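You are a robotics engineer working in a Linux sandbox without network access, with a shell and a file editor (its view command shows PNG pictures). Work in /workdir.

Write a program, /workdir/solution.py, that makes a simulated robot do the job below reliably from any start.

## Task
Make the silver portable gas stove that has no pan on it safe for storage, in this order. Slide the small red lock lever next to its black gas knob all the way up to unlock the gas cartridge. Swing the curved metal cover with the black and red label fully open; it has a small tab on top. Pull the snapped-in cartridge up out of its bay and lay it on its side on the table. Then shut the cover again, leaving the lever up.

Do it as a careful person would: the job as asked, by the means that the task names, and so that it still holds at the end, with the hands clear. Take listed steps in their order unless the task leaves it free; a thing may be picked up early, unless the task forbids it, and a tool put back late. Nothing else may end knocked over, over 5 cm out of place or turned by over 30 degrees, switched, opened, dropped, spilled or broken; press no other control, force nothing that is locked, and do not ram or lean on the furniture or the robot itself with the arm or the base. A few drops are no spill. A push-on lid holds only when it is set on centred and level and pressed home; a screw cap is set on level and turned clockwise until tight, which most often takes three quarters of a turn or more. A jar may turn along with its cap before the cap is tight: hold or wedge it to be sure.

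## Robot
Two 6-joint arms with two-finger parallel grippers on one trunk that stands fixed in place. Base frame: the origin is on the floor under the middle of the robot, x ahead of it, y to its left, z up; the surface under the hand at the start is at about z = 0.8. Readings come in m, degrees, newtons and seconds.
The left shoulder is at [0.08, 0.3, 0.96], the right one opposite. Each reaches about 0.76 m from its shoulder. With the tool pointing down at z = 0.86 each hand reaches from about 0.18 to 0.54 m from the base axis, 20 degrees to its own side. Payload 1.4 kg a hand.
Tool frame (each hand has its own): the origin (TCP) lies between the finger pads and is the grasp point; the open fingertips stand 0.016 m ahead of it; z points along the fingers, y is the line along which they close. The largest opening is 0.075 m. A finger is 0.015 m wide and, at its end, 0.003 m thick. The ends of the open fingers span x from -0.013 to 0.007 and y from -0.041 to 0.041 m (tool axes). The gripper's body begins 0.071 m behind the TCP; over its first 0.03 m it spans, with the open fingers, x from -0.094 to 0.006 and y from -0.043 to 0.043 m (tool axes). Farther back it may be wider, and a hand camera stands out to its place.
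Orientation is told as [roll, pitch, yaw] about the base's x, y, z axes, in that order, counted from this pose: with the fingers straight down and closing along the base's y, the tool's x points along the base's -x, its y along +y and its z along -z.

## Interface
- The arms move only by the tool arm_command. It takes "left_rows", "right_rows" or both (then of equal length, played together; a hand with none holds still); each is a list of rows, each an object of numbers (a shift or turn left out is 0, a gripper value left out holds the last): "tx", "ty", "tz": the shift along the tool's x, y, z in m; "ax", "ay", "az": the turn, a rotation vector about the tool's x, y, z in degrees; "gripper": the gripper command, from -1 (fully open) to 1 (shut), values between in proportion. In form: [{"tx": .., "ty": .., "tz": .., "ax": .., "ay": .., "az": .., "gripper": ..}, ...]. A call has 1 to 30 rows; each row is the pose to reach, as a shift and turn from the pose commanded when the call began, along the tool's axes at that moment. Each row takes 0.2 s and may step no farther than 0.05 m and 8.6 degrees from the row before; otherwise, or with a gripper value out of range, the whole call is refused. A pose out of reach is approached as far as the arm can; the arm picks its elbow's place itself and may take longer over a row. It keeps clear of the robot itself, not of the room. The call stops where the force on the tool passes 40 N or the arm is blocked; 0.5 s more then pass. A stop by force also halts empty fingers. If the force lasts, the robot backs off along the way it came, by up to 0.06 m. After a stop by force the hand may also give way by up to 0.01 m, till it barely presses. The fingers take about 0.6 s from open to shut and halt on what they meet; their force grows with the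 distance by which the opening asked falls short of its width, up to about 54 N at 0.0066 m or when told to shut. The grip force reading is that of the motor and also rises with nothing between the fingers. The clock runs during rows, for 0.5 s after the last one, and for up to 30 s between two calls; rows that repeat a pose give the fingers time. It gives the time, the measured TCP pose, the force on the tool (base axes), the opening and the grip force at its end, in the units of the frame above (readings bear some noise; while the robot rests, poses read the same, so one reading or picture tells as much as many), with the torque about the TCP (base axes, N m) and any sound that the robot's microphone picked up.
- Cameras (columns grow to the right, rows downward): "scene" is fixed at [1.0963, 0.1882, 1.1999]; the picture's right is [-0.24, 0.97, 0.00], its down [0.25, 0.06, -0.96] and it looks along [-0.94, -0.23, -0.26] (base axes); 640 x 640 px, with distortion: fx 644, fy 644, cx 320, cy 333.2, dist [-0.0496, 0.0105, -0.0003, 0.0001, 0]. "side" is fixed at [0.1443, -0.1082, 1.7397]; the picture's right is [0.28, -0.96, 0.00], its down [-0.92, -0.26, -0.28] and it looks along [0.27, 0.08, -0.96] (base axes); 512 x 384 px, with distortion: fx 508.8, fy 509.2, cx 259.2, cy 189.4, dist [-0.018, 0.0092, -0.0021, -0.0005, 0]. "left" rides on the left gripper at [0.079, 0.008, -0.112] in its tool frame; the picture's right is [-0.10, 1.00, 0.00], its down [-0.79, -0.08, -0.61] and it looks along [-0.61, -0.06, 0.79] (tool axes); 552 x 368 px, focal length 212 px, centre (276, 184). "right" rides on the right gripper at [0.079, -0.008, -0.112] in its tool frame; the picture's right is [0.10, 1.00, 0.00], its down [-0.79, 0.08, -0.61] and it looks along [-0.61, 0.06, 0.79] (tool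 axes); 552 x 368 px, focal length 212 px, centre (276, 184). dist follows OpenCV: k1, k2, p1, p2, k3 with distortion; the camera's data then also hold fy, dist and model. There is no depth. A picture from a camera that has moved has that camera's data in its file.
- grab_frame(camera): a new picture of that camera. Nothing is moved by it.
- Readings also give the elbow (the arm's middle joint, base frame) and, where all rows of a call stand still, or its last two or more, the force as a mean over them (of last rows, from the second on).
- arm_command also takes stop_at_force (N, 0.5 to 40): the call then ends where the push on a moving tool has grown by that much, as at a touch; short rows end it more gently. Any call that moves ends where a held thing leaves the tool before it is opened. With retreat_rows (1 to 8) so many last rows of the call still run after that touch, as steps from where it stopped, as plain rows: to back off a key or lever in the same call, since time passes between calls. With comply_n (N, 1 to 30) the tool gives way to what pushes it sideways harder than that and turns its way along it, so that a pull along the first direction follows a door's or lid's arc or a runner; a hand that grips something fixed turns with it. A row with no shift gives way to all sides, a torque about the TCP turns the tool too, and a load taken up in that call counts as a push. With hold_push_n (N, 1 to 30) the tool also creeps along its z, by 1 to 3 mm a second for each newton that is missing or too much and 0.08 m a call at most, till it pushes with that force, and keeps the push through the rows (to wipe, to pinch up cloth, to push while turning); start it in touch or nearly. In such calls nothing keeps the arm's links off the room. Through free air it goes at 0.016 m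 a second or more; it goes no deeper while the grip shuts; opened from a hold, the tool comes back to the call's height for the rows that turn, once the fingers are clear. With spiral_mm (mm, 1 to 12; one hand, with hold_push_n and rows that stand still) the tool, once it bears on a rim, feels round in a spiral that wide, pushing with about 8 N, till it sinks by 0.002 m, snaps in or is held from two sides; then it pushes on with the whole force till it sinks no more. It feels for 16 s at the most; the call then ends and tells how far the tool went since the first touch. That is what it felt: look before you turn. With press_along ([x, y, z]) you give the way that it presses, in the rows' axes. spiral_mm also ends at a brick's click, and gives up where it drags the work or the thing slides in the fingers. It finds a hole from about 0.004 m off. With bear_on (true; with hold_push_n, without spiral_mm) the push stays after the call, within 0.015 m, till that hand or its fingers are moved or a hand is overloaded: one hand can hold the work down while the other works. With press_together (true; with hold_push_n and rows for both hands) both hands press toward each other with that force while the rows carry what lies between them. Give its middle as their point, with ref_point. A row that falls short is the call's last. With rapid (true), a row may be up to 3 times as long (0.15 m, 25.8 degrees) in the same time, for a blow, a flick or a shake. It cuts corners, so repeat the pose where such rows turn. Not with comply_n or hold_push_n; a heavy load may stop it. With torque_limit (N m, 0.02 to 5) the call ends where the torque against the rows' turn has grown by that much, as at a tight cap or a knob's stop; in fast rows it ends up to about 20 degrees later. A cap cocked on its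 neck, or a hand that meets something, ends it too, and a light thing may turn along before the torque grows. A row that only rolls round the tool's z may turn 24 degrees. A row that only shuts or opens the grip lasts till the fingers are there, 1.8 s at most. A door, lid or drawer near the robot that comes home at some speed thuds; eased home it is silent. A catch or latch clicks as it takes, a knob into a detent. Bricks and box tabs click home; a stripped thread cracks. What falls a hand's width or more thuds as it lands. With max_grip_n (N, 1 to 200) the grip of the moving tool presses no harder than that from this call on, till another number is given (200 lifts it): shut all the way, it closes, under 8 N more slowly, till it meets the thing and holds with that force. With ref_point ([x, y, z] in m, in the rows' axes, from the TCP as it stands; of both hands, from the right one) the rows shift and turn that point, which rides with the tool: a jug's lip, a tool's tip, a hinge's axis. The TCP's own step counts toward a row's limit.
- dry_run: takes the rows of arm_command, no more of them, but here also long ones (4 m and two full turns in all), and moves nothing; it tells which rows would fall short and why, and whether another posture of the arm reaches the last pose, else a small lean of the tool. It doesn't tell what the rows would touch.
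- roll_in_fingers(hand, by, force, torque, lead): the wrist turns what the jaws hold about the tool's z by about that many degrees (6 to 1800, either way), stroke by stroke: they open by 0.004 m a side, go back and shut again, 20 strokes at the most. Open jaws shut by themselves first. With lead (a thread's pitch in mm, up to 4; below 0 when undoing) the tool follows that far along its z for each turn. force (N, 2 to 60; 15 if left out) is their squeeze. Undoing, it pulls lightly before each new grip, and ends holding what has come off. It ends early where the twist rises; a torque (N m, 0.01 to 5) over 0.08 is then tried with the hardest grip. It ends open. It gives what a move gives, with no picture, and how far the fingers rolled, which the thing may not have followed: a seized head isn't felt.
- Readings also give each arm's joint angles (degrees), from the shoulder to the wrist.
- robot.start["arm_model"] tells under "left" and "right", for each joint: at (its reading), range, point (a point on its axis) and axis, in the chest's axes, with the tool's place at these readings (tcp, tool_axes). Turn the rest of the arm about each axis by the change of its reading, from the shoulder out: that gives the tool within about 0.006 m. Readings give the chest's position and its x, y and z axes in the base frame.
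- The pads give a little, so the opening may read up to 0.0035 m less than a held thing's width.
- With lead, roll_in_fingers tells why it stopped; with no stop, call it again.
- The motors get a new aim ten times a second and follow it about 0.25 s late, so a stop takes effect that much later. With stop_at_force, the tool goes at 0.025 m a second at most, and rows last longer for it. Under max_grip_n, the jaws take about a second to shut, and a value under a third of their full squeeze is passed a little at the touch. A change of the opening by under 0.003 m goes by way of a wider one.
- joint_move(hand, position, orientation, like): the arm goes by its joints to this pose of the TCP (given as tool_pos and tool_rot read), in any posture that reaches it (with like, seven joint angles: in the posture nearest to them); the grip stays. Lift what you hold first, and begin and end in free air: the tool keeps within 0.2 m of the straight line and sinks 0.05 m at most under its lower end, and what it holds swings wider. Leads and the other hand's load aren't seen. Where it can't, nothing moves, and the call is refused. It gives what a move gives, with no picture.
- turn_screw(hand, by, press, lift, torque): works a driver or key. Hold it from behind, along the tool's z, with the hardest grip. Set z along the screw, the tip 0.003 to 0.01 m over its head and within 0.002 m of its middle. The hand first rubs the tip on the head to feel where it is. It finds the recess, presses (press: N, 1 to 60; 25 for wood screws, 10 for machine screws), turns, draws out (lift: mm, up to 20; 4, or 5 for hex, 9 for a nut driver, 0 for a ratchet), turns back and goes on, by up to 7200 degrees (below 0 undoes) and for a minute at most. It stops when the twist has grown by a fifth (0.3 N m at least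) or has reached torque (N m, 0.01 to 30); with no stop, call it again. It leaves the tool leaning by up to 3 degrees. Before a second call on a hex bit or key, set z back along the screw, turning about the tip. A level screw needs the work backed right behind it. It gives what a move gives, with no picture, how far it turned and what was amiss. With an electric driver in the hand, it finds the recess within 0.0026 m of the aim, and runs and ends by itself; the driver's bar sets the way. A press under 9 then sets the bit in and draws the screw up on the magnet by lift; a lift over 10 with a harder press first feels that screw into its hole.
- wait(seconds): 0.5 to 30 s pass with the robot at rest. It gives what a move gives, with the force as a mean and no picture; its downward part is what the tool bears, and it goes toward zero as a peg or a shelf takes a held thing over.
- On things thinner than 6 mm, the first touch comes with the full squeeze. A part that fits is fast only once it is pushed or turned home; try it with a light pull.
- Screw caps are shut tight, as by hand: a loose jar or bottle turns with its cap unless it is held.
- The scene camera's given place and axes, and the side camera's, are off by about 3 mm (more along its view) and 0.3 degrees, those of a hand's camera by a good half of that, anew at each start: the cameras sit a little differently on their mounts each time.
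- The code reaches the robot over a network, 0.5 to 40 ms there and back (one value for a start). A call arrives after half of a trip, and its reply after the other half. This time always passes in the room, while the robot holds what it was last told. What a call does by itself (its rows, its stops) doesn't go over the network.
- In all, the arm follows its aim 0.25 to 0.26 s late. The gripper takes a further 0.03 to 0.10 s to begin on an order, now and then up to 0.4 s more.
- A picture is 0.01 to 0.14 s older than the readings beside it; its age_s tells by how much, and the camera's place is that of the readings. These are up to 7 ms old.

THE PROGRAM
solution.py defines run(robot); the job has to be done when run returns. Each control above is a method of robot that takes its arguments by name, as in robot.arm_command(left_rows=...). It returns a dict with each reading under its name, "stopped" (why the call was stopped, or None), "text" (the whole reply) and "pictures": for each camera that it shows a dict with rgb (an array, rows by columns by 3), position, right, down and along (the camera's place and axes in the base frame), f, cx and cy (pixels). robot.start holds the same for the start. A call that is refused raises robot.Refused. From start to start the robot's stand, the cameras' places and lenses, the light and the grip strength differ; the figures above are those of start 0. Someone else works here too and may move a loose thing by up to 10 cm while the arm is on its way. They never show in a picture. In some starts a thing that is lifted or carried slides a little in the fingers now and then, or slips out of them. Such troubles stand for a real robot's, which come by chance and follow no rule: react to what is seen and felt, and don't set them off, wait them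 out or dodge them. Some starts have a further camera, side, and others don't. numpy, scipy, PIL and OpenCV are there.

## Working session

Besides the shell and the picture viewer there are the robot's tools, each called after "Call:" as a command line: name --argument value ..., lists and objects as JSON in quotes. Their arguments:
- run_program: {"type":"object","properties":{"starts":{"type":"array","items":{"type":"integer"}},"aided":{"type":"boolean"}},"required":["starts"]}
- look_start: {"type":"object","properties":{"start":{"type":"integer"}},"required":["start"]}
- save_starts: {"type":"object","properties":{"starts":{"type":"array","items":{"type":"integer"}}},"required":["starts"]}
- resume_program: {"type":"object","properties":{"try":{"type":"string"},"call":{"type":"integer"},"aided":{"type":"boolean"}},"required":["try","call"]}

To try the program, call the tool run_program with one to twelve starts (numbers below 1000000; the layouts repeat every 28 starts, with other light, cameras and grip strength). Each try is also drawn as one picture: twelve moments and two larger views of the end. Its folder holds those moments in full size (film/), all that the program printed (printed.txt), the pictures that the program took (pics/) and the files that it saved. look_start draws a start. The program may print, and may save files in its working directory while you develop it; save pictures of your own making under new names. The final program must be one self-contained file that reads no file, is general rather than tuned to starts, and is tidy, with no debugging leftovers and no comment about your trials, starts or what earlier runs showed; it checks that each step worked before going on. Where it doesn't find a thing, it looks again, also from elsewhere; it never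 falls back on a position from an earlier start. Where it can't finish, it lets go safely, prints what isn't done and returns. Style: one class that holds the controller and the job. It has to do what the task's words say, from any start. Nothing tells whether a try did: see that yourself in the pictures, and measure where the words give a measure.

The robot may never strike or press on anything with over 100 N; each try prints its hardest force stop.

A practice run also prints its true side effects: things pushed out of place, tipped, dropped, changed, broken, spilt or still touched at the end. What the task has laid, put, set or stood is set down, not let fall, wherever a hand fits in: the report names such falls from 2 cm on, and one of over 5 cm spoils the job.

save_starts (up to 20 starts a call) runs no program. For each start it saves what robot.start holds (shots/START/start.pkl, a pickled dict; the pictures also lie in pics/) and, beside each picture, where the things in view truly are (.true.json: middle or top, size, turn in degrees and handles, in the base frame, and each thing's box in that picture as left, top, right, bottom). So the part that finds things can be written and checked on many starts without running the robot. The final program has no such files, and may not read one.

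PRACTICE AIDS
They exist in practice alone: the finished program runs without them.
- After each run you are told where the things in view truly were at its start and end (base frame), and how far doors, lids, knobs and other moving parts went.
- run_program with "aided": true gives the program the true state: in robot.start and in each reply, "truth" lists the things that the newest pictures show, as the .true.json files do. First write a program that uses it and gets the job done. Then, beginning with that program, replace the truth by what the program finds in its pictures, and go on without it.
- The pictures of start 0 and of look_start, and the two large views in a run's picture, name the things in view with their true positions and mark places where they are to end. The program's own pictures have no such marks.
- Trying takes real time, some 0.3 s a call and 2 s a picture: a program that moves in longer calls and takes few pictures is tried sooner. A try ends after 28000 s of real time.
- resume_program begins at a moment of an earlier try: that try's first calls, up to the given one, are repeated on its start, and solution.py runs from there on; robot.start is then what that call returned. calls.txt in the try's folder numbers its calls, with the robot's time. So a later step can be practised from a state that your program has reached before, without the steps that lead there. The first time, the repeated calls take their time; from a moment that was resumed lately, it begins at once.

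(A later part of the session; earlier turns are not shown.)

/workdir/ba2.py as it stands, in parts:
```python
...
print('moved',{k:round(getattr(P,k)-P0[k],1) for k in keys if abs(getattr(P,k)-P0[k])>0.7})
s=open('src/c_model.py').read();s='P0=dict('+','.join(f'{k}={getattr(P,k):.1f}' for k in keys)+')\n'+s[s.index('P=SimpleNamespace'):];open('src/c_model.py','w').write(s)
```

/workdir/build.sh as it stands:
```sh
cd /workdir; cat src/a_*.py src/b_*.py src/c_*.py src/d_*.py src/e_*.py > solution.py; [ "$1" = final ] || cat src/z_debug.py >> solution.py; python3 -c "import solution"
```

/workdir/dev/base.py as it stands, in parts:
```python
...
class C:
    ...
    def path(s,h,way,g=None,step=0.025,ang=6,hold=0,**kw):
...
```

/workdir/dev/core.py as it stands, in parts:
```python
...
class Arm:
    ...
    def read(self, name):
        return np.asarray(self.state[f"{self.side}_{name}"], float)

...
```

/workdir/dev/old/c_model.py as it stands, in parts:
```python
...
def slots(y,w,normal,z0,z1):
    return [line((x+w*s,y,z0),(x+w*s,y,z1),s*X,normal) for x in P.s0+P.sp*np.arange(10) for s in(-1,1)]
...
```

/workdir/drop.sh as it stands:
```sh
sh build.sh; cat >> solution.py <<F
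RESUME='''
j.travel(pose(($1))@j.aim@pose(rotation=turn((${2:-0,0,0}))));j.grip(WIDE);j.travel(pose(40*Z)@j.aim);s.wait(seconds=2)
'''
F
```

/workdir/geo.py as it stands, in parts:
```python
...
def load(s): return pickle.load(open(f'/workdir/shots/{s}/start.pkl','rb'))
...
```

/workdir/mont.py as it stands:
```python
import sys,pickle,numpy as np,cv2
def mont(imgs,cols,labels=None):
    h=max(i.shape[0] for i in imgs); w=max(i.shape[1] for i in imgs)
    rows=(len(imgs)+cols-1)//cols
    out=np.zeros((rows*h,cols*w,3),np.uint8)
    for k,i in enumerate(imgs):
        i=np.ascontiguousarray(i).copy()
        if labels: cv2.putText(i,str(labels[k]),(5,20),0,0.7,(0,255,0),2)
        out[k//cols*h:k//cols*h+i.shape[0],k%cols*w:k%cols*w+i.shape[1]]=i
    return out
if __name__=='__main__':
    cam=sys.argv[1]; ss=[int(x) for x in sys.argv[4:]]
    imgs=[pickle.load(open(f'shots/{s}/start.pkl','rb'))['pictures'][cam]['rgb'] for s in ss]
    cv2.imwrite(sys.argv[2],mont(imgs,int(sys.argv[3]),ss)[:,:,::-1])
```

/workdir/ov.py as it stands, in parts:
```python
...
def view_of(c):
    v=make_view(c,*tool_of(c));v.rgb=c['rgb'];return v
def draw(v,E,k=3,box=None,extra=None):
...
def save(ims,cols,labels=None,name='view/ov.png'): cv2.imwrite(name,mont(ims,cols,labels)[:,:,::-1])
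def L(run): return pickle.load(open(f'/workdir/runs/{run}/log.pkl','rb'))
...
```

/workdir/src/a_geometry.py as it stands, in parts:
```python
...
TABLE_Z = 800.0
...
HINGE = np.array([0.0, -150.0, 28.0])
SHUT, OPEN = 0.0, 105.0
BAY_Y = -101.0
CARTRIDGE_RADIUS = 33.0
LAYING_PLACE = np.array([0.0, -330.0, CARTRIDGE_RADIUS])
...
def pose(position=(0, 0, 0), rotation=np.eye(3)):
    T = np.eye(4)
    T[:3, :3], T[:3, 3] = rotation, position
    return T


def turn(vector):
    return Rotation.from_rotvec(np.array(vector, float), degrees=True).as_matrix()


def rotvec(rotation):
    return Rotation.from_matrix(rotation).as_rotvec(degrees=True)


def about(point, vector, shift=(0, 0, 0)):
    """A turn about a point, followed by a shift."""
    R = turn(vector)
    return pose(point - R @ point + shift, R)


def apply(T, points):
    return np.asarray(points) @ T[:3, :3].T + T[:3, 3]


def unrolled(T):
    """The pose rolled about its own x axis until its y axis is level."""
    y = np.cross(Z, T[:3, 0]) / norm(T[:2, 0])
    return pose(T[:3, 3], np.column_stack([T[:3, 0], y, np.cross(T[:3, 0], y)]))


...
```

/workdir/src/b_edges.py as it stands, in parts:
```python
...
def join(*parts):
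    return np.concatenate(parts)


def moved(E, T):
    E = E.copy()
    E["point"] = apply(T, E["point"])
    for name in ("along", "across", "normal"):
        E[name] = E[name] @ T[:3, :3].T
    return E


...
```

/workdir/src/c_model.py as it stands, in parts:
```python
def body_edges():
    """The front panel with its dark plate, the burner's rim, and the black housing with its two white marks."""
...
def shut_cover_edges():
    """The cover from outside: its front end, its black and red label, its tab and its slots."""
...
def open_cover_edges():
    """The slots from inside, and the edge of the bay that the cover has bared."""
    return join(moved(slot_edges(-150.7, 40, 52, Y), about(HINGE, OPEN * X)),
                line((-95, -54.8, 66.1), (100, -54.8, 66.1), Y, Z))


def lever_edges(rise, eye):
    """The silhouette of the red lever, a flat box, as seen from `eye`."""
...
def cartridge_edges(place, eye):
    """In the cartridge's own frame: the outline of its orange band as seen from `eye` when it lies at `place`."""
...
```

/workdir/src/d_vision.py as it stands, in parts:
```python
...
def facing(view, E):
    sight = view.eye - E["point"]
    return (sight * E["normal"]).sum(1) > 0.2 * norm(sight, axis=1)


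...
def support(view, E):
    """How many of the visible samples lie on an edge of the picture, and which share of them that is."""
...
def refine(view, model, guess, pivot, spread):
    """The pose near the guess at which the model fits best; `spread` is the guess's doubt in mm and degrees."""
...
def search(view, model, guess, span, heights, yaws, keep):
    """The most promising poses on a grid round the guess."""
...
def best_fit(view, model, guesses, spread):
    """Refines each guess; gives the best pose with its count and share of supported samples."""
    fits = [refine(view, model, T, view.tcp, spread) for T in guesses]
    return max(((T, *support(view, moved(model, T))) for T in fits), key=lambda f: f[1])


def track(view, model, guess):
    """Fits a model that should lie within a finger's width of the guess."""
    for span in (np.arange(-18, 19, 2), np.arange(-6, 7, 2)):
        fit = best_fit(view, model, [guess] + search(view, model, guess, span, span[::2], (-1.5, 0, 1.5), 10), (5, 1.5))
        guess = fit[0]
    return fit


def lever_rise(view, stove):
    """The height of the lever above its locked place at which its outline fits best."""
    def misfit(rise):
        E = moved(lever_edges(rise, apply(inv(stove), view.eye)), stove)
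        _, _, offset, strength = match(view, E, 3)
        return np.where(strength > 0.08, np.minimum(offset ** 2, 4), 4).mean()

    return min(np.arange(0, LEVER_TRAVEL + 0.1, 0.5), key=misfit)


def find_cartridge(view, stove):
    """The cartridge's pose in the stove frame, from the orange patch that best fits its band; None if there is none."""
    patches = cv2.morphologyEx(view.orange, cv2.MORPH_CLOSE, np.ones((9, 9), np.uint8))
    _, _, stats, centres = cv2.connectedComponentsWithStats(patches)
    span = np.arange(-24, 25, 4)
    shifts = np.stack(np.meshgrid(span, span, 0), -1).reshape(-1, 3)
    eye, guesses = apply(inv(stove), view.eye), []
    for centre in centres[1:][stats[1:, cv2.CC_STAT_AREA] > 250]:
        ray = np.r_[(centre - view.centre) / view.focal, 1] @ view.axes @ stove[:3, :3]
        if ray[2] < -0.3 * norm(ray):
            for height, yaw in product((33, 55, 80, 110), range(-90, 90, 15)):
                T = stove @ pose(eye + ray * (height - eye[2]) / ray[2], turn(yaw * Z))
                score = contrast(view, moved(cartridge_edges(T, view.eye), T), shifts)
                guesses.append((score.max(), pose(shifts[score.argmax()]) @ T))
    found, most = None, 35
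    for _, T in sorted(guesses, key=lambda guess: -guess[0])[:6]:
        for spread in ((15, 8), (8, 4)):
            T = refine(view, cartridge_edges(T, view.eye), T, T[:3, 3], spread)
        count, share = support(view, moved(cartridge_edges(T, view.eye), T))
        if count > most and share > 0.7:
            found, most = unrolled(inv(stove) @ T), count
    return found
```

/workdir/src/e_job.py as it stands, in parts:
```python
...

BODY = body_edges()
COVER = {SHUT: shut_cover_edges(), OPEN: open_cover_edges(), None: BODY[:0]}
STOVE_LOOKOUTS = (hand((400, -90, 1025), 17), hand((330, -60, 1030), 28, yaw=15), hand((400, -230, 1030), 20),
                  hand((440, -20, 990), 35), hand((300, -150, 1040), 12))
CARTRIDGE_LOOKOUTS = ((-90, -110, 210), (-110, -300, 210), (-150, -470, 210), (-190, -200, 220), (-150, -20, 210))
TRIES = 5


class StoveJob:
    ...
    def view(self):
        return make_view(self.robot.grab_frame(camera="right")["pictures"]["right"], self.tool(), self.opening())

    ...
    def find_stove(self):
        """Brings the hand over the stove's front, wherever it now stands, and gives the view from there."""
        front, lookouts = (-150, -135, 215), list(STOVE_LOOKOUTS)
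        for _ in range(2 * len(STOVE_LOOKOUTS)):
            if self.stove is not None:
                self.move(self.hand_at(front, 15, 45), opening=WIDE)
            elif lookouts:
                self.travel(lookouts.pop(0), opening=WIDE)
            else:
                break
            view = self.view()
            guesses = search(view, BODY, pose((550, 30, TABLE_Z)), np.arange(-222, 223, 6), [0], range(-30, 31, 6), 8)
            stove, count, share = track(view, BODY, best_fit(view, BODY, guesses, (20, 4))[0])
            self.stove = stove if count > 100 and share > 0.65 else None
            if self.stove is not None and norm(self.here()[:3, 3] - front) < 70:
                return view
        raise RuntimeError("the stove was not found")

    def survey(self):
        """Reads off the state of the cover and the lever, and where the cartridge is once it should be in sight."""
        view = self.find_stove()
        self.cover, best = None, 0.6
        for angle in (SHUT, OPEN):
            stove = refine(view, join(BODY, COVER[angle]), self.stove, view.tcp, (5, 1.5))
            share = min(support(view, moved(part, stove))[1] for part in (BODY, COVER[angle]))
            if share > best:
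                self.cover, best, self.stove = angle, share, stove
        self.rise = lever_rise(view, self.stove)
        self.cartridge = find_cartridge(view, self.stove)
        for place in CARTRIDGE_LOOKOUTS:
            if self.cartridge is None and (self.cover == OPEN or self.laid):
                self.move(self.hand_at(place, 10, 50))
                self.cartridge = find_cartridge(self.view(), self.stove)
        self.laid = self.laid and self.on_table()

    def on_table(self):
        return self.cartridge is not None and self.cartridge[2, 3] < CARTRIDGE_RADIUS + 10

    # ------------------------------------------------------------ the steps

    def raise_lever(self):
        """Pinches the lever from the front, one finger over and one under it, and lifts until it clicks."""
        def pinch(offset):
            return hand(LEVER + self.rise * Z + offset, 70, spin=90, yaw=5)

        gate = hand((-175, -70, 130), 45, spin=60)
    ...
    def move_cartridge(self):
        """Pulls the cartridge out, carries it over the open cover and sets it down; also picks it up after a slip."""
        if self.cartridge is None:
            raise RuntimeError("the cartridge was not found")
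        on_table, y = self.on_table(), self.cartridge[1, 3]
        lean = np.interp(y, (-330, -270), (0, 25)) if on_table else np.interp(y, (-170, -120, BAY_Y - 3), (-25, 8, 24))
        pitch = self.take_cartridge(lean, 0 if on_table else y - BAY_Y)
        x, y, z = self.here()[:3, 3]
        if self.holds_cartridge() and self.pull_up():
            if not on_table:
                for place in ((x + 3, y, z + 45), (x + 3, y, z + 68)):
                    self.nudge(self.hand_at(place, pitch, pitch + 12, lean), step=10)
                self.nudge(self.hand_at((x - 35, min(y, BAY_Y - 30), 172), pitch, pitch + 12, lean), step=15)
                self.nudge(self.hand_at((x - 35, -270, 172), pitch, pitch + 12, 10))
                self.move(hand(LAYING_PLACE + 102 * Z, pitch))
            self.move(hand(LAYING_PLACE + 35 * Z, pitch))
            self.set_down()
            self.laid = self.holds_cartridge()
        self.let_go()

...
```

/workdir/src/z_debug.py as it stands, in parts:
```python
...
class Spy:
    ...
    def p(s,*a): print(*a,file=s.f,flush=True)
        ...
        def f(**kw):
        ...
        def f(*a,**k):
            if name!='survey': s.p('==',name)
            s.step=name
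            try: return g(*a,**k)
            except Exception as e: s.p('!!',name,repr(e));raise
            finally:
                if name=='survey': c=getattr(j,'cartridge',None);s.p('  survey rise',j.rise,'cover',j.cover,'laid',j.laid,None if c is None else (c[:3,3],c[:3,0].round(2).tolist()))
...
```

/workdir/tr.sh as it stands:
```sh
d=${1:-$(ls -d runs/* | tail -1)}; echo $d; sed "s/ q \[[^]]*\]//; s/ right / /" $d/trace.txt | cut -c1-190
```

View /workdir/view/ov.png

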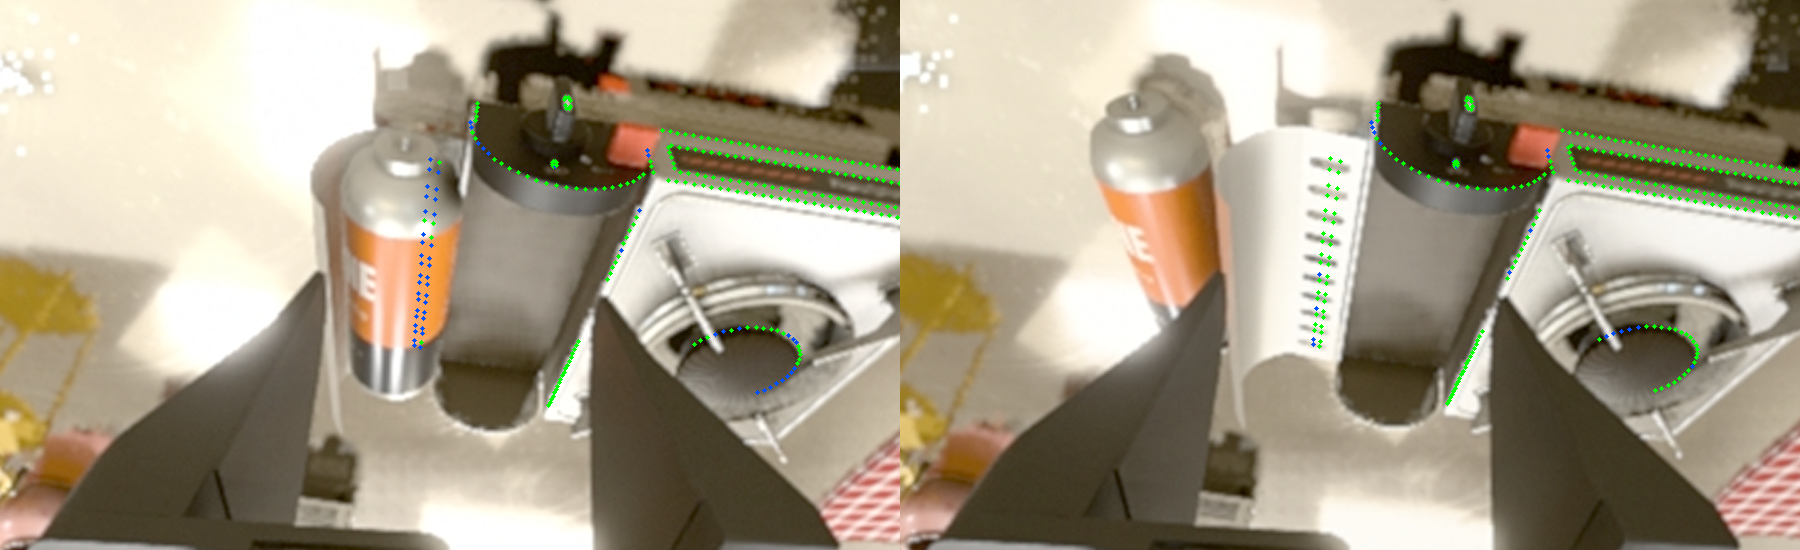

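```bash
cd /workdir && python3 - <<'E'
s=open('src/e_job.py').read()
s=s.replace('''        self.laid = self.laid and self.on_table()

    def on_table(self):
        return self.cartridge is not None and self.cartridge[2, 3] < CARTRIDGE_RADIUS + 10
''','''        self.laid = self.laid and self.on_table()
        if self.in_cover():
            self.cover = OPEN

    def on_table(self):
        """Whether the cartridge was seen lower than any place in the stove, or beyond the open cover."""
        return self.cartridge is not None and (self.cartridge[2, 3] < CARTRIDGE_RADIUS + 8 or self.cartridge[1, 3] < -225)

    def in_cover(self):
        """Whether the cartridge lies over the hinge or in the open cover, where it hides the slots."""
        return self.cartridge is not None and self.cartridge[1, 3] < HINGE[1] + 22 and not self.on_table()
''')
open('src/e_job.py','w').write(s)
E
sh drop.sh 15,-45,-10
```

```text
(no output)
```

Call:
resume_program --try "016_start18" --call 61 --aided true

```text
start 18: the program ran to its end; ended at 139 s after 55 calls; force stops 0; side effects: none; picture: runs/021_start18/film.png
truly, at the start (base frame, m): spare gas stove lock lever middle [0.426, -0.017, 0.832], slid to 0.026 (shut 0.0, open 0.026); spare gas stove cartridge lid middle [0.556, -0.06, 0.873], turned to -0.0 degrees (shut 0.0, open 105.0); spare gas stove middle [0.55, 0.052, 0.849], turned -90.0 degrees; spare gas stove gas knob middle [0.427, -0.054, 0.847], turned to -0.0 degrees (shut 0.0, open -150.0); gas cartridge middle [0.56, -0.049, 0.852], turned -90.0 degrees; steel bowl middle [0.69, -0.595, 0.83], turned 90.0 degrees
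truly, at the end (base frame, m): spare gas stove lock lever middle [0.426, -0.018, 0.858], slid to 0.0 (shut 0.0, open 0.026); spare gas stove cartridge lid middle [0.556, -0.061, 0.873], turned to -0.0 degrees (shut 0.0, open 105.0); spare gas stove middle [0.55, 0.051, 0.849], turned -90.0 degrees; spare gas stove gas knob middle [0.427, -0.055, 0.847], turned to -0.0 degrees (shut 0.0, open -150.0); gas cartridge middle [0.546, -0.259, 0.833], turned -89.0 degrees
truly, parts that move: spare gas stove lock lever slides from 0 (shut) to 26 (open) mm: 26 at the start, 0 to 26 on the way, 0 at the end; spare gas stove cartridge lid turns from 0 (shut) to 105 (open) degrees: -0 at the start, -0 to 105 on the way, -0 at the end; spare gas stove gas knob turns from 0 (shut) to -150 (open) degrees: -0 at the start, -0 to -0 on the way, -0 at the end
Looking again: the cartridge is not where it was
Done: lever up, cartridge on the table, cover shut.
```

```bash
cd /workdir && sh tr.sh | awk '1;/== shut/{exit}' | cut -c1-170 | head -70; sh build.sh
```

```text
runs/021_start18
#1 t=72.4 n=0 [524.7 -78.4 977.5] F [-7.6, -1.4, -3.8] w 0.0655
#2 t=73.3 n=2 [ 539.9 -123.8  965. ] F [-1.5, -0.5, -2.2] w 0.0655
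#3 t=74.5 n=1 [ 540.3 -122.2  966.5] F [0.5, -0.2, -0.9] w 0.0748
#4 t=75.4 n=2 [ 543.4 -121.6 1017.4] F [-11.9, -1.6, -6.2] w 0.0748
#5 t=77.9 n=0 [ 543.1 -121.1 1017.5] F [-7.5, -0.8, -2.6] w 0.0748
#6 t=79.6 n=6 [ 403.6  -87.2 1021.5] F [4.2, 3.5, 2.1] w 0.0748
#7 pic 0 lev=0.0 lid=105.0 knob=-0.0 st=[0.55, 0.052, 0.849] can=[0.536, -0.13, 0.858]
  track 220 0.92 d [ 6.7  9.2 -3.8] at [-144.6 -143.3  215.9] rot [ 2.5 -2.6 -2.2]
  survey rise 26.0 cover None laid False (array([  -1.5, -182.6,   37.4]), [0.99, 0.02, 0.1])
== move_cartridge
#8 t=82.9 n=7 [ -40.7 -223.6  122.9] F [0.1, -0.3, 3.0] w 0.0748
#9 pic 1 lev=0.0 lid=105.0 knob=-0.0 st=[0.55, 0.052, 0.849] can=[0.536, -0.13, 0.858]
  track 31 0.46 d [ 12.7  -3.8 -16.6] at [-18.2 -44.   72.6] rot [ 2.7 -4.8 -3.4]
!! move_cartridge LookupError('the cartridge is not where it was')
== break_off
#10 t=83.8 n=1 [ -40.7 -223.8  122.9] F [-0.6, 0.2, 2.2] w 0.0748
#11 t=86.1 n=9 [ -55.3 -235.5  196.3] F [-2.1, 0.5, -4.1] w 0.0748
#12 t=87.8 n=6 [-150.6 -134.5  218.3] F [-4.5, -3.9, -3.7] w 0.0748
#13 pic 2 lev=0.0 lid=105.0 knob=-0.0 st=[0.55, 0.052, 0.849] can=[0.536, -0.13, 0.858]
  track 195 0.79 d [-15.5  -3.2  15.9] at [-177.7 -149.8  242.6] rot [ 1.6  1.2 -2.7]
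  survey rise 23.0 cover 105.0 laid False (array([ -22.5, -196.3,   75.9]), [0.99, 0.02, 0.15])
== move_cartridge
#14 t=90.9 n=6 [ -77.1 -162.   154.6] F [-2.8, -2.7, 0.2] w 0.0748
#15 pic 3 lev=0.0 lid=105.0 knob=-0.0 st=[0.55, 0.052, 0.849] can=[0.536, -0.13, 0.858]
  track 62 0.94 d [ 17.5  -3.5 -17.2] at [-23.6  31.9  69. ] rot [ 3.  -4.8 -1.1]
#16 t=92.3 n=4 [ -11.6 -175.2  119.8] F [-10.5, -6.9, -1.5] w 0.0748
#17 pic 4 lev=0.0 lid=105.0 knob=-0.0 st=[0.55, 0.052, 0.849] can=[0.536, -0.13, 0.858]
  track 56 0.89 d [1.8 2.1 1.3] at [17.2 23.1 43.9] rot [ 2.7 -4.5 -1.6]
#18 t=93.2 n=1 [ -12.  -180.6  110.1] F [-6.1, -3.0, -0.6] w 0.0748
#19 t=93.9 n=1 [ -13.1 -180.9  110. ] F [-1.2, -1.8, 0.7] w 0.0748
#20 t=95.1 n=3 [ -13.  -188.1   86.8] F [5.6, 5.8, 0.4] w 0.0747
#21 t=96.0 n=2 [ -11.9 -187.5   87.8] F [4.4, 7.2, 2.5] w 0.0748
#22 t=96.7 n=1 [ -11.9 -188.2   86.8] F [-5.9, 2.0, 3.6] w 0.0747
#23 t=98.1 n=1 [ -10.5 -192.9   87.7] F [-5.6, 0.9, 2.0] w 0.0647
== pull_up
#24 t=99.4 n=4 [  -9.1 -192.4   91.4] F [-8.2, -2.7, -3.8] w 0.0646
#25 t=100.3 n=2 [  -8.8 -191.9   98.2] F [-7.7, -2.1, -5.0] w 0.0646
#26 t=101.4 n=2 [  -5.8 -191.4  108. ] F [-13.9, -6.2, -6.4] w 0.0646
#27 t=102.5 n=3 [  -7.3 -190.7  112.2] F [9.1, 6.4, -5.1] w 0.0646
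#28 t=103.9 n=4 [  -5.2 -185.2  154.9] F [2.4, 5.8, -4.5] w 0.0646
#29 t=105.1 n=3 [ -45.1 -209.3  172.9] F [-3.4, -3.3, -8.3] w 0.0646
#30 t=106.8 n=6 [ -46.6 -277.3  180.1] F [10.5, 2.9, -0.2] w 0.0646
#31 t=108.1 n=4 [ -11.7 -330.1  124.1] F [-9.2, 0.0, -4.3] w 0.0646
#32 t=109.2 n=3 [  -0.1 -329.4   74.8] F [-0.2, -0.9, 2.3] w 0.0646
== set_down
#33 t=110.2 n=2 [   3.2 -329.4   71.9] F [-0.8, 0.1, 2.8] w 0.0646
#34 t=111.1 n=2 [   3.8 -328.9   70.1] F [-3.8, -0.6, 5.5] w 0.0646
#35 t=112.0 n=2 [   3.9 -329.    69.6] F [2.2, -0.5, 10.4] w 0.0646
#36 t=112.9 n=2 [   3.9 -328.7   68.9] F [1.5, -0.1, 14.4] w 0.0646
#37 t=113.6 n=1 [   3.8 -328.8   70.7] F [-5.9, -1.8, 1.4] w 0.0646
#38 t=114.5 n=1 [   3.7 -329.1   69.9] F [-2.4, -0.9, 2.1] w 0.0751
#39 t=116.9 n=9 [ -18.  -327.9  140.4] F [0.5, -0.2, -1.7] w 0.0751
#40 t=119.5 n=10 [-150.4 -135.7  217.4] F [-0.4, -0.7, 0.4] w 0.0751
#41 pic 5 lev=0.0 lid=105.0 knob=-0.0 st=[0.55, 0.051, 0.849] can=[0.546, -0.259, 0.833]
  track 216 0.94 d [-3.2  1.4  3.6] at [-150.  -122.   204.9] rot [ 3.  -1.9 -1.5]
  survey rise 26.0 cover 105.0 laid True (array([ -11.7, -313. ,   28.6]), [1.0, 0.02, 0.02])
== shut_cover
```

```bash
cd /workdir && python3 - <<'E'
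from ov import *
BODY=body_edges()
Lg=L('021_start18');ims=[]
c=Lg[2];v=view_of(c)
guesses = search(v, BODY, pose((550, 30, TABLE_Z)), np.arange(-222, 223, 6), [0], range(-30, 31, 6), 8)
for g in guesses:
    T=refine(v,BODY,g,v.tcp,(20,4));print(g[:3,3],rotvec(g[:3,:3]),'->',apply(inv(T),v.tcp),support(v,moved(BODY,T)))
S=track(v, BODY, best_fit(v, BODY, guesses, (20, 4))[0])[0]
ims.append(draw(v,moved(BODY,S),2.5,(150,40,520,260)))
c=Lg[0];v=view_of(c);S=track(v,BODY,pose((550,52,800)))[0];print(apply(inv(S),v.tcp))
S=track(v, BODY, best_fit(v, BODY, search(v, BODY, pose((550, 30, TABLE_Z)), np.arange(-222, 223, 6), [0], range(-30, 31, 6), 8), (20, 4))[0])[0]
C=find_cartridge(v,S);print(C[:3,3],support(v,moved(cartridge_edges(S@C,v.eye),S@C)))
ims.append(draw(v,moved(cartridge_edges(S@C,v.eye),S@C),5,(150,90,330,200)))
save(ims,2)
E
```

```text
[568.  54. 800.] [ 0.  0. -6.] -> [-162.2 -146.6  226.7] (185, 0.7644628099173554)
[574.  66. 800.] [0. 0. 0.] -> [-170.9 -145.2  203. ] (129, 0.5286885245901639)
[568.  48. 800.] [0. 0. 0.] -> [-157.4 -114.5  227.1] (158, 0.6666666666666666)
[574.  96. 800.] [0. 0. 0.] -> [-157.4 -170.1  221.8] (160, 0.6374501992031872)
[574. 114. 800.] [0. 0. 0.] -> [-169.7 -180.9  235.9] (145, 0.5534351145038168)
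[568. 114. 800.] [  0.   0. -12.] -> [-128.4 -235.8  224.3] (87, 0.3320610687022901)
[562.   0. 800.] [ 0.  0. -6.] -> [-157.  -100.6  221.6] (130, 0.5462184873949579)
[574.  42. 800.] [0. 0. 6.] -> [-181.4 -100.2  216.8] (86, 0.3644067796610169)
[-144.9 -142.5  216.1]
[  -1.5 -182.6   37.4] (64, 0.9142857142857143)
```

View /workdir/view/ov.png

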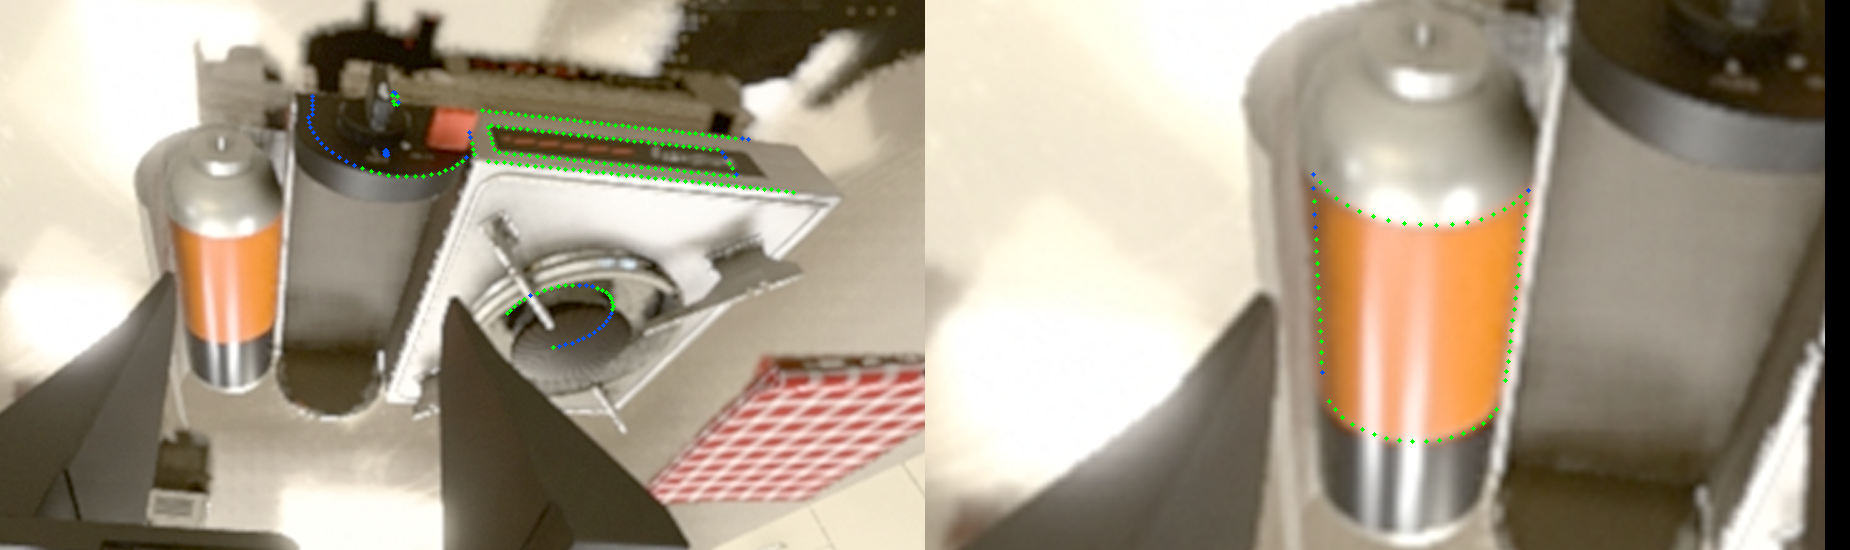

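```bash
cd /workdir && cat > t_stove.py <<'E'
import glob,os,sys,time,copy
from ov import *
BODY=body_edges();COVER={SHUT:shut_cover_edges(),OPEN:open_cover_edges()}
if not os.path.exists('dev/ovs.pkl') or 'new' in sys.argv:
    D=[]
    for d in sorted(glob.glob('runs/0[1-9]*')):
        try: Lg=L(os.path.basename(d))
        except: continue
        for i,c in enumerate(Lg):
            if c['cam']!='right' or c.get('step')!='survey' or not c['truth']: continue
            v=view_of(c);t=c['truth'];lid=t['cartridge lid']['now'];st=t['spare gas stove']
            M=join(BODY,COVER[OPEN if lid>104 else SHUT],lever_edges(26-1000*t['lock lever']['now'],np.array([-220,-130,300.])))
            G=pose(1000*np.array(st['centre'])-49*Z,turn((st['yaw']+90)*Z))
            fs=[track(v,M,about(v.tcp,r)@G) for r in([0,0,0],[0,3,-2],[2,-3,-2],[-2,0,2])]
            S,n,sh=max(fs,key=lambda f:f[1])
            D.append((d[5:],i,c,S,support(v,moved(BODY,S))));print(d,i,n,round(sh,2),D[-1][-1],flush=True)
    pickle.dump(D,open('dev/ovs.pkl','wb'))
E
python3 t_stove.py new | awk '{print $1,$2,$3,$4,$5,substr($6,1,4)}' | column -c 200
```

```text
bash: column: command not found
```

```bash
cd /workdir && ls -la dev/ovs.pkl; python3 t_stove.py new > /tmp/ovs.txt; awk '{printf "%s:%s %s %s | ", substr($1,6),$2,$3,$4} NR%6==0{print ""}' /tmp/ovs.txt
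```

```text
-rw-r--r-- 1 agent agent 51556236 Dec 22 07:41 dev/ovs.pkl
013_start10:0 417 0.91 | 013_start10:4 415 0.95 | 013_start10:7 326 0.94 | 013_start10:10 328 0.94 | 013_start10:12 415 0.94 | 013_start8:0 407 0.89 | 
013_start8:4 418 0.95 | 013_start8:7 326 0.93 | 013_start8:10 325 0.93 | 013_start8:12 417 0.94 | 013_start9:0 413 0.95 | 013_start9:4 434 0.95 | 
013_start9:7 346 0.93 | 013_start9:10 349 0.94 | 013_start9:12 422 0.95 | 014_start11:0 410 0.91 | 014_start11:4 406 0.92 | 014_start11:7 320 0.9 | 
014_start11:10 323 0.92 | 014_start11:12 411 0.93 | 014_start12:0 416 0.97 | 014_start12:4 433 0.94 | 014_start12:7 343 0.92 | 014_start12:10 341 0.91 | 
014_start12:12 435 0.94 | 014_start13:0 416 0.9 | 014_start13:4 422 0.96 | 014_start13:7 332 0.95 | 014_start13:10 335 0.95 | 014_start13:12 421 0.95 | 
014_start14:0 434 0.95 | 014_start14:4 422 0.95 | 014_start14:7 333 0.94 | 014_start14:10 329 0.94 | 014_start14:12 418 0.95 | 014_start15:0 406 0.88 | 
014_start15:4 417 0.95 | 014_start15:7 327 0.93 | 014_start15:10 330 0.93 | 014_start15:12 419 0.95 | 014_start17:0 405 0.88 | 014_start17:4 405 0.92 | 
014_start17:7 313 0.88 | 014_start17:10 311 0.89 | 014_start17:12 402 0.92 | 014_start18:0 409 0.94 | 014_start18:4 407 0.94 | 014_start18:7 324 0.93 | 
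014_start18:10 322 0.93 | 014_start18:12 417 0.95 | 014_start9:0 413 0.95 | 014_start9:4 430 0.93 | 014_start9:7 348 0.93 | 014_start9:10 345 0.92 | 
014_start9:12 433 0.95 | 016_start17:0 408 0.88 | 016_start17:4 406 0.92 | 016_start17:7 312 0.88 | 016_start17:10 314 0.89 | 016_start17:12 405 0.92 | 
016_start18:0 415 0.96 | 016_start18:4 409 0.94 | 016_start18:7 325 0.93 | 016_start18:10 324 0.92 | 016_start18:12 422 0.95 | 017_start17:0 318 0.85 | 
017_start17:4 316 0.91 | 017_start17:6 405 0.92 | 018_start18:0 316 0.92 | 018_start18:3 314 0.9 | 018_start18:5 410 0.94 | 019_start18:0 279 0.82 | 
019_start18:2 291 0.83 | 019_start18:4 294 0.84 | 019_start18:6 292 0.83 | 019_start18:8 291 0.83 | 019_start18:10 292 0.83 | 020_start18:0 309 0.91 | 
020_start18:3 319 0.93 | 020_start18:5 418 0.95 | 021_start18:0 285 0.83 | 021_start18:2 295 0.84 | 021_start18:5 318 0.93 | 021_start18:7 415 0.95 | 
```

```bash
cd /workdir && cat > t_stove2.py <<'E'
import os;os.environ['OMP_NUM_THREADS']='1';os.environ['OPENBLAS_NUM_THREADS']='1'
import sys,time
from ov import *
from multiprocessing import Pool
BODY=body_edges();D=pickle.load(open('dev/ovs.pkl','rb'))
def rivals(view,model,T):
    E=moved(model,T);middle=E['point'][facing(view,E)].mean(0)
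    return [about(middle,tilt*T[:3,1],part*(middle-view.eye))@T for part in(0,-0.1,-0.05,0.05,0.1) for tilt in(0,-4,4)]
def old(v,B):
    g=search(v,BODY,B,np.arange(-222,223,6),[0],range(-30,31,6),8)
    return track(v,BODY,best_fit(v,BODY,g,(20,4))[0])
def new(v,B):
    g=search(v,BODY,B,np.arange(-222,223,6),[0],range(-30,31,6),8)
    T=best_fit(v,BODY,g,(20,4))[0]
    for _ in range(2):
        T=best_fit(v,BODY,rivals(v,BODY,T),(8,2.5))[0]
        f=track(v,BODY,T);T=f[0]
    return f
def one(k):
    rng=np.random.default_rng(k);name,i,c,S,ref=D[k%len(D)];v=view_of(c)
    P=about(v.tcp,rng.normal(0,1.3,3),rng.normal(0,5,3));B=P@pose((550,30,800));o=[]
    for f in(old,new):
        t=time.time();T,n,sh=f(v,B);o.append((norm(apply(inv(T),v.tcp)-apply(inv(S),v.tcp)),n,sh,time.time()-t))
    return name,i,ref,o
with Pool(2) as p: R=p.map(one,range(2*len(D)))
for m in(0,1):
    e=np.array([r[3][m] for r in R]);print('fail>8',(e[:,0]>8).sum(),'of',len(e),'median',np.median(e[:,0]),'t',e[:,3].mean())
    for r in R:
        if r[3][m][0]>8: print('  ',r[0],r[1],r[2][0],round(r[2][1],2),np.round(r[3][m][:3],2).tolist())
E
time python3 t_stove2.py
```

```text
fail>8 21 of 168 median 3.6191079555585635 t 1.0912529741014754
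   013_start9 10 238 0.91 [10.89, 189.0, 0.72]
   014_start11 10 212 0.88 [8.69, 215.0, 0.89]
   014_start14 10 218 0.92 [8.18, 218.0, 0.91]
   014_start17 0 205 0.78 [9.92, 202.0, 0.77]
   014_start17 7 204 0.84 [8.59, 205.0, 0.84]
   014_start17 10 200 0.84 [10.78, 186.0, 0.78]
   014_start9 0 215 0.92 [8.76, 218.0, 0.94]
   016_start17 0 209 0.8 [8.12, 206.0, 0.79]
   016_start17 7 203 0.84 [9.33, 202.0, 0.83]
   017_start17 0 207 0.79 [8.24, 203.0, 0.77]
   019_start18 4 217 0.91 [8.44, 215.0, 0.9]
   013_start10 7 215 0.91 [9.08, 217.0, 0.92]
   014_start11 10 212 0.88 [9.03, 215.0, 0.89]
   014_start12 10 231 0.88 [49.39, 168.0, 0.68]
   014_start17 0 205 0.78 [20.96, 171.0, 0.65]
   014_start17 7 204 0.84 [8.11, 205.0, 0.84]
   014_start17 10 200 0.84 [10.29, 188.0, 0.78]
   014_start9 0 215 0.92 [8.87, 218.0, 0.94]
   016_start17 0 209 0.8 [8.03, 205.0, 0.78]
   016_start17 10 203 0.84 [10.88, 196.0, 0.81]
   017_start17 0 207 0.79 [15.41, 192.0, 0.73]
fail>8 6 of 168 median 3.3685387126865214 t 1.6667489083040328
   013_start10 7 215 0.91 [8.93, 217.0, 0.92]
   014_start11 10 212 0.88 [9.17, 216.0, 0.89]
   016_start17 7 203 0.84 [8.7, 206.0, 0.85]
   017_start17 0 207 0.79 [8.41, 203.0, 0.77]
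   014_start15 0 207 0.79 [8.02, 218.0, 0.83]
   016_start17 7 203 0.84 [8.99, 204.0, 0.84]
real	3m52.441s
user	7m13.049s
sys	0m27.298s
```

```bash
cd /workdir && python3 - <<'E'
s=open('src/d_vision.py').read()
s=s.replace('''def lever_rise(view, stove):''','''def fit_stove(view):
    """Searches the table for the stove's body, then tries poses that look alike: nearer, farther and tilted."""
    guesses = search(view, BODY, pose((550, 30, TABLE_Z)), np.arange(-222, 223, 6), [0], range(-30, 31, 6), 8)
    fit = best_fit(view, BODY, guesses, (20, 4))
    for _ in range(2):
        middle = apply(fit[0], BODY["point"].mean(0))
        rivals = [about(middle, tilt * fit[0][:3, 1], part * (middle - view.eye)) @ fit[0]
                  for part, tilt in product((0, -0.1, -0.05, 0.05, 0.1), (0, -4, 4))]
        fit = track(view, BODY, best_fit(view, BODY, rivals, (8, 2.5))[0])
    return fit


def lever_rise(view, stove):''')
open('src/d_vision.py','w').write(s)
s=open('src/e_job.py').read()
s=s.replace('''            guesses = search(view, BODY, pose((550, 30, TABLE_Z)), np.arange(-222, 223, 6), [0], range(-30, 31, 6), 8)
            stove, count, share = track(view, BODY, best_fit(view, BODY, guesses, (20, 4))[0])
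''','''            stove, count, share = fit_stove(view)
''').replace('''BODY = body_edges()
COVER = {SHUT: shut_cover_edges(), OPEN: open_cover_edges(), None: BODY[:0]}
''','')
open('src/e_job.py','w').write(s)
s=open('src/c_model.py').read()
s=s.rstrip('\n')+'''


BODY = body_edges()
COVER = {SHUT: shut_cover_edges(), OPEN: open_cover_edges(), None: BODY[:0]}


'''
open('src/c_model.py','w').write(s)
E
cat > t_can.py <<'E'
from ov import *
D=pickle.load(open('dev/ovs.pkl','rb'))
out={}
for name,i,c,S,ref in D:
    t=c['truth'];g=t['gas cartridge'];st=t['spare gas stove'];R=turn((st['yaw']+90)*Z)
    tr=1000*(np.array(g['centre'])-st['centre'])@R+[0,0,49]-13*turn(((g['yaw']-st['yaw']+90)%180-90)*Z)[:,0]
    kind='table' if tr[1]<-225 else 'cover' if tr[1]<-150 else 'bay'
    if kind=='bay' and t['cartridge lid']['now']<104: continue
    v=view_of(c);sm=cv2.GaussianBlur(c['rgb'].astype(np.float32),(0,0),0.6);r,gg,b=sm.transpose(2,0,1)
    for m,ch in dict(rg=(r-gg)/60,n100=4*(r-gg)/(r+gg+100),n30=4*(r-gg)/(r+gg+30),rb=2*(r-b)/(r+b+60)).items():
        v.channels[1]=ch;v.blurred[1]=cv2.GaussianBlur(ch,(0,0),1.5)
        C=find_cartridge(v,S)
        out.setdefault((m,kind),[]).append(np.r_[C[:3,3]-tr,np.degrees(C[2,0])] if C is not None else np.full(4,np.nan))
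for k,e in sorted(out.items()):
    e=np.array(e);print(k,len(e),'lost',np.isnan(e[:,0]).sum(),'mean',np.nanmean(e,0),'sd',np.nanstd(e,0),'max',np.nanmax(abs(e),0))
E
python3 t_can.py
```

```text
('n100', 'bay') 17 lost 0 mean [-14.1  -1.2  12.7  -1.2] sd [8.3 2.1 6.9 1.3] max [23.2  3.8 21.4  2.8]
('n100', 'cover') 8 lost 0 mean [ 17.    1.4 -13.1   4.5] sd [4.8 1.9 5.8 1.2] max [23.7  4.6 19.7  6.7]
('n100', 'table') 31 lost 0 mean [ 6.9 -1.3 -3.2  3.1] sd [4.1 2.  3.  1.3] max [12.8  5.   8.   4.5]
('n30', 'bay') 17 lost 0 mean [-16.6  -1.4  15.2  -1.5] sd [11.   2.4  9.2  1.8] max [27.9  4.4 25.7  3.6]
('n30', 'cover') 8 lost 0 mean [ 16.4   1.5 -12.3   4.5] sd [5.1 1.9 6.1 1.2] max [23.1  4.7 19.2  6.9]
('n30', 'table') 31 lost 0 mean [ 7.7 -1.7 -3.8  3.4] sd [4.1 2.2 4.  1.7] max [14.7  8.  17.2  5. ]
('rb', 'bay') 17 lost 0 mean [14.1  2.9 -8.9  3.4] sd [17.3  1.6 13.1  3.6] max [33.4  5.2 22.8  7.5]
('rb', 'cover') 8 lost 0 mean [ 21.6   0.7 -16.7   5.2] sd [4.4 1.8 5.5 1.1] max [26.1  3.8 23.3  7.3]
('rb', 'table') 31 lost 0 mean [13.5 -4.8 -9.1  3.7] sd [3.7 1.9 2.7 1.1] max [19.4  8.2 12.5  5.2]
('rg', 'bay') 17 lost 0 mean [-0.   0.6 -0.   0.3] sd [2.3 0.8 2.  0.4] max [6.3 2.9 5.2 1.6]
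('rg', 'cover') 8 lost 0 mean [ 13.8   1.3 -12.3   2.8] sd [4.9 1.9 3.2 1.9] max [25.   4.3 18.5  6.4]
('rg', 'table') 31 lost 0 mean [ 6.4 -2.3 -4.7  1.5] sd [2.2 1.1 1.7 0.6] max [11.4  4.7  8.1  2.7]
```

```bash
cd /workdir && python3 - <<'E'
s=open('src/d_vision.py').read()
s=s.replace('''def find_cartridge(view, stove):''','''def beside_stove(place):
    """Whether a stove-frame pose is outside the footprint of the stove and its open cover."""
    return abs(place[0, 3]) > 150 or not -225 < place[1, 3] < 150


def at_rest(place, eye):
    """Shaded flanks make the cartridge seem too far: unless it is propped up, bring it level onto what bears it."""
    centre, height = place[:3, 3], CARTRIDGE_RADIUS + (0 if beside_stove(place) else BAY_FLOOR)
    if centre[2] > height + 10:
        return unrolled(place)
    yaw = np.degrees(np.arctan2(place[1, 0], place[0, 0]))
    return pose(eye + (centre - eye) * (height - eye[2]) / (centre - eye)[2], turn(yaw * Z))


def find_cartridge(view, stove):''').replace("found, most = unrolled(inv(stove) @ T), count","found, most = at_rest(inv(stove) @ T, eye), count")
open('src/d_vision.py','w').write(s)
s=open('src/a_geometry.py').read()
s=s.replace("BAY_Y = -101.0\n","BAY_Y, BAY_FLOOR = -101.0, 20.0\n")
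open('src/a_geometry.py','w').write(s)
s=open('src/e_job.py').read()
s=s.replace('''        """Whether the cartridge was seen lower than any place in the stove, or beyond the open cover."""
        return self.cartridge is not None and (self.cartridge[2, 3] < CARTRIDGE_RADIUS + 8 or self.cartridge[1, 3] < -225)
''','''        return self.cartridge is not None and beside_stove(self.cartridge)
''').replace("LAYING_PLACE + 35 * Z","LAYING_PLACE + 42 * Z")
s=s.replace("self.laid = self.laid and self.on_table()","self.laid = self.laid and self.on_table() and self.cartridge[2, 3] < CARTRIDGE_RADIUS + 10")
open('src/e_job.py','w').write(s)
E
sed -i 's/dict(rg=(r-gg)\/60,.*).items()/dict(rg=(r-gg)\/60).items()/' t_can.py; python3 t_can.py; sh drop.sh 15,-45,-10
```

```text
('rg', 'bay') 17 lost 0 mean [-1.2  0.4  1.1  0. ] sd [0.6 0.6 0.3 0. ] max [2.2 1.9 2.  0. ]
('rg', 'cover') 8 lost 0 mean [ 6.9  2.1 -5.   0. ] sd [3.4 1.9 0.  0. ] max [12.3  5.1  5.   0. ]
('rg', 'table') 31 lost 0 mean [2.  1.1 0.2 0. ] sd [1.6 0.9 0.4 0. ] max [4.6 2.9 1.  0. ]
```

Call:
resume_program --try "016_start17" --call 62 --aided true

```text
start 17: the program ran to its end; ended at 141 s after 58 calls; force stops 0; side effects: none; picture: runs/022_start17/film.png
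truly, at the start (base frame, m): spare gas stove lock lever middle [0.376, -0.017, 0.832], slid to 0.026 (shut 0.0, open 0.026); spare gas stove cartridge lid middle [0.506, -0.06, 0.873], turned to -0.0 degrees (shut 0.0, open 105.0); spare gas stove middle [0.5, 0.052, 0.849], turned -90.0 degrees; spare gas stove gas knob middle [0.377, -0.054, 0.847], turned to -0.0 degrees (shut 0.0, open -150.0); gas cartridge middle [0.51, -0.049, 0.852], turned -90.0 degrees; steel bowl middle [0.64, -0.595, 0.83], turned 90.0 degrees; tea towel middle [0.75, 0.518, 0.803], its own corners [[0.934, 0.435, 0.801], [0.932, 0.439, 0.803], [0.926, 0.437, 0.804], [0.921, 0.436, 0.806]], 27% lying open
truly, at the end (base frame, m): spare gas stove lock lever middle [0.376, -0.016, 0.858], slid to 0.0001 (shut 0.0, open 0.026); spare gas stove cartridge lid middle [0.506, -0.06, 0.873], turned to -0.0 degrees (shut 0.0, open 105.0); spare gas stove middle [0.5, 0.053, 0.849], turned -90.0 degrees; spare gas stove gas knob middle [0.377, -0.053, 0.847], turned to -0.0 degrees (shut 0.0, open -150.0); gas cartridge middle [0.48, -0.278, 0.833], turned -90.0 degrees; tea towel middle [0.75, 0.518, 0.803], its own corners [[0.934, 0.435, 0.801], [0.932, 0.439, 0.803], [0.926, 0.437, 0.804], [0.921, 0.436, 0.806]], 27% lying open
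truly, parts that move: spare gas stove lock lever slides from 0 (shut) to 26 (open) mm: 26 at the start, -0 to 26 on the way, 0.1 at the end; spare gas stove cartridge lid turns from 0 (shut) to 105 (open) degrees: -0 at the start, -0 to 105 on the way, -0 at the end; spare gas stove gas knob turns from 0 (shut) to -150 (open) degrees: -0 at the start, -0 to -0 on the way, -0 at the end
Done: lever up, cartridge on the table, cover shut.
```

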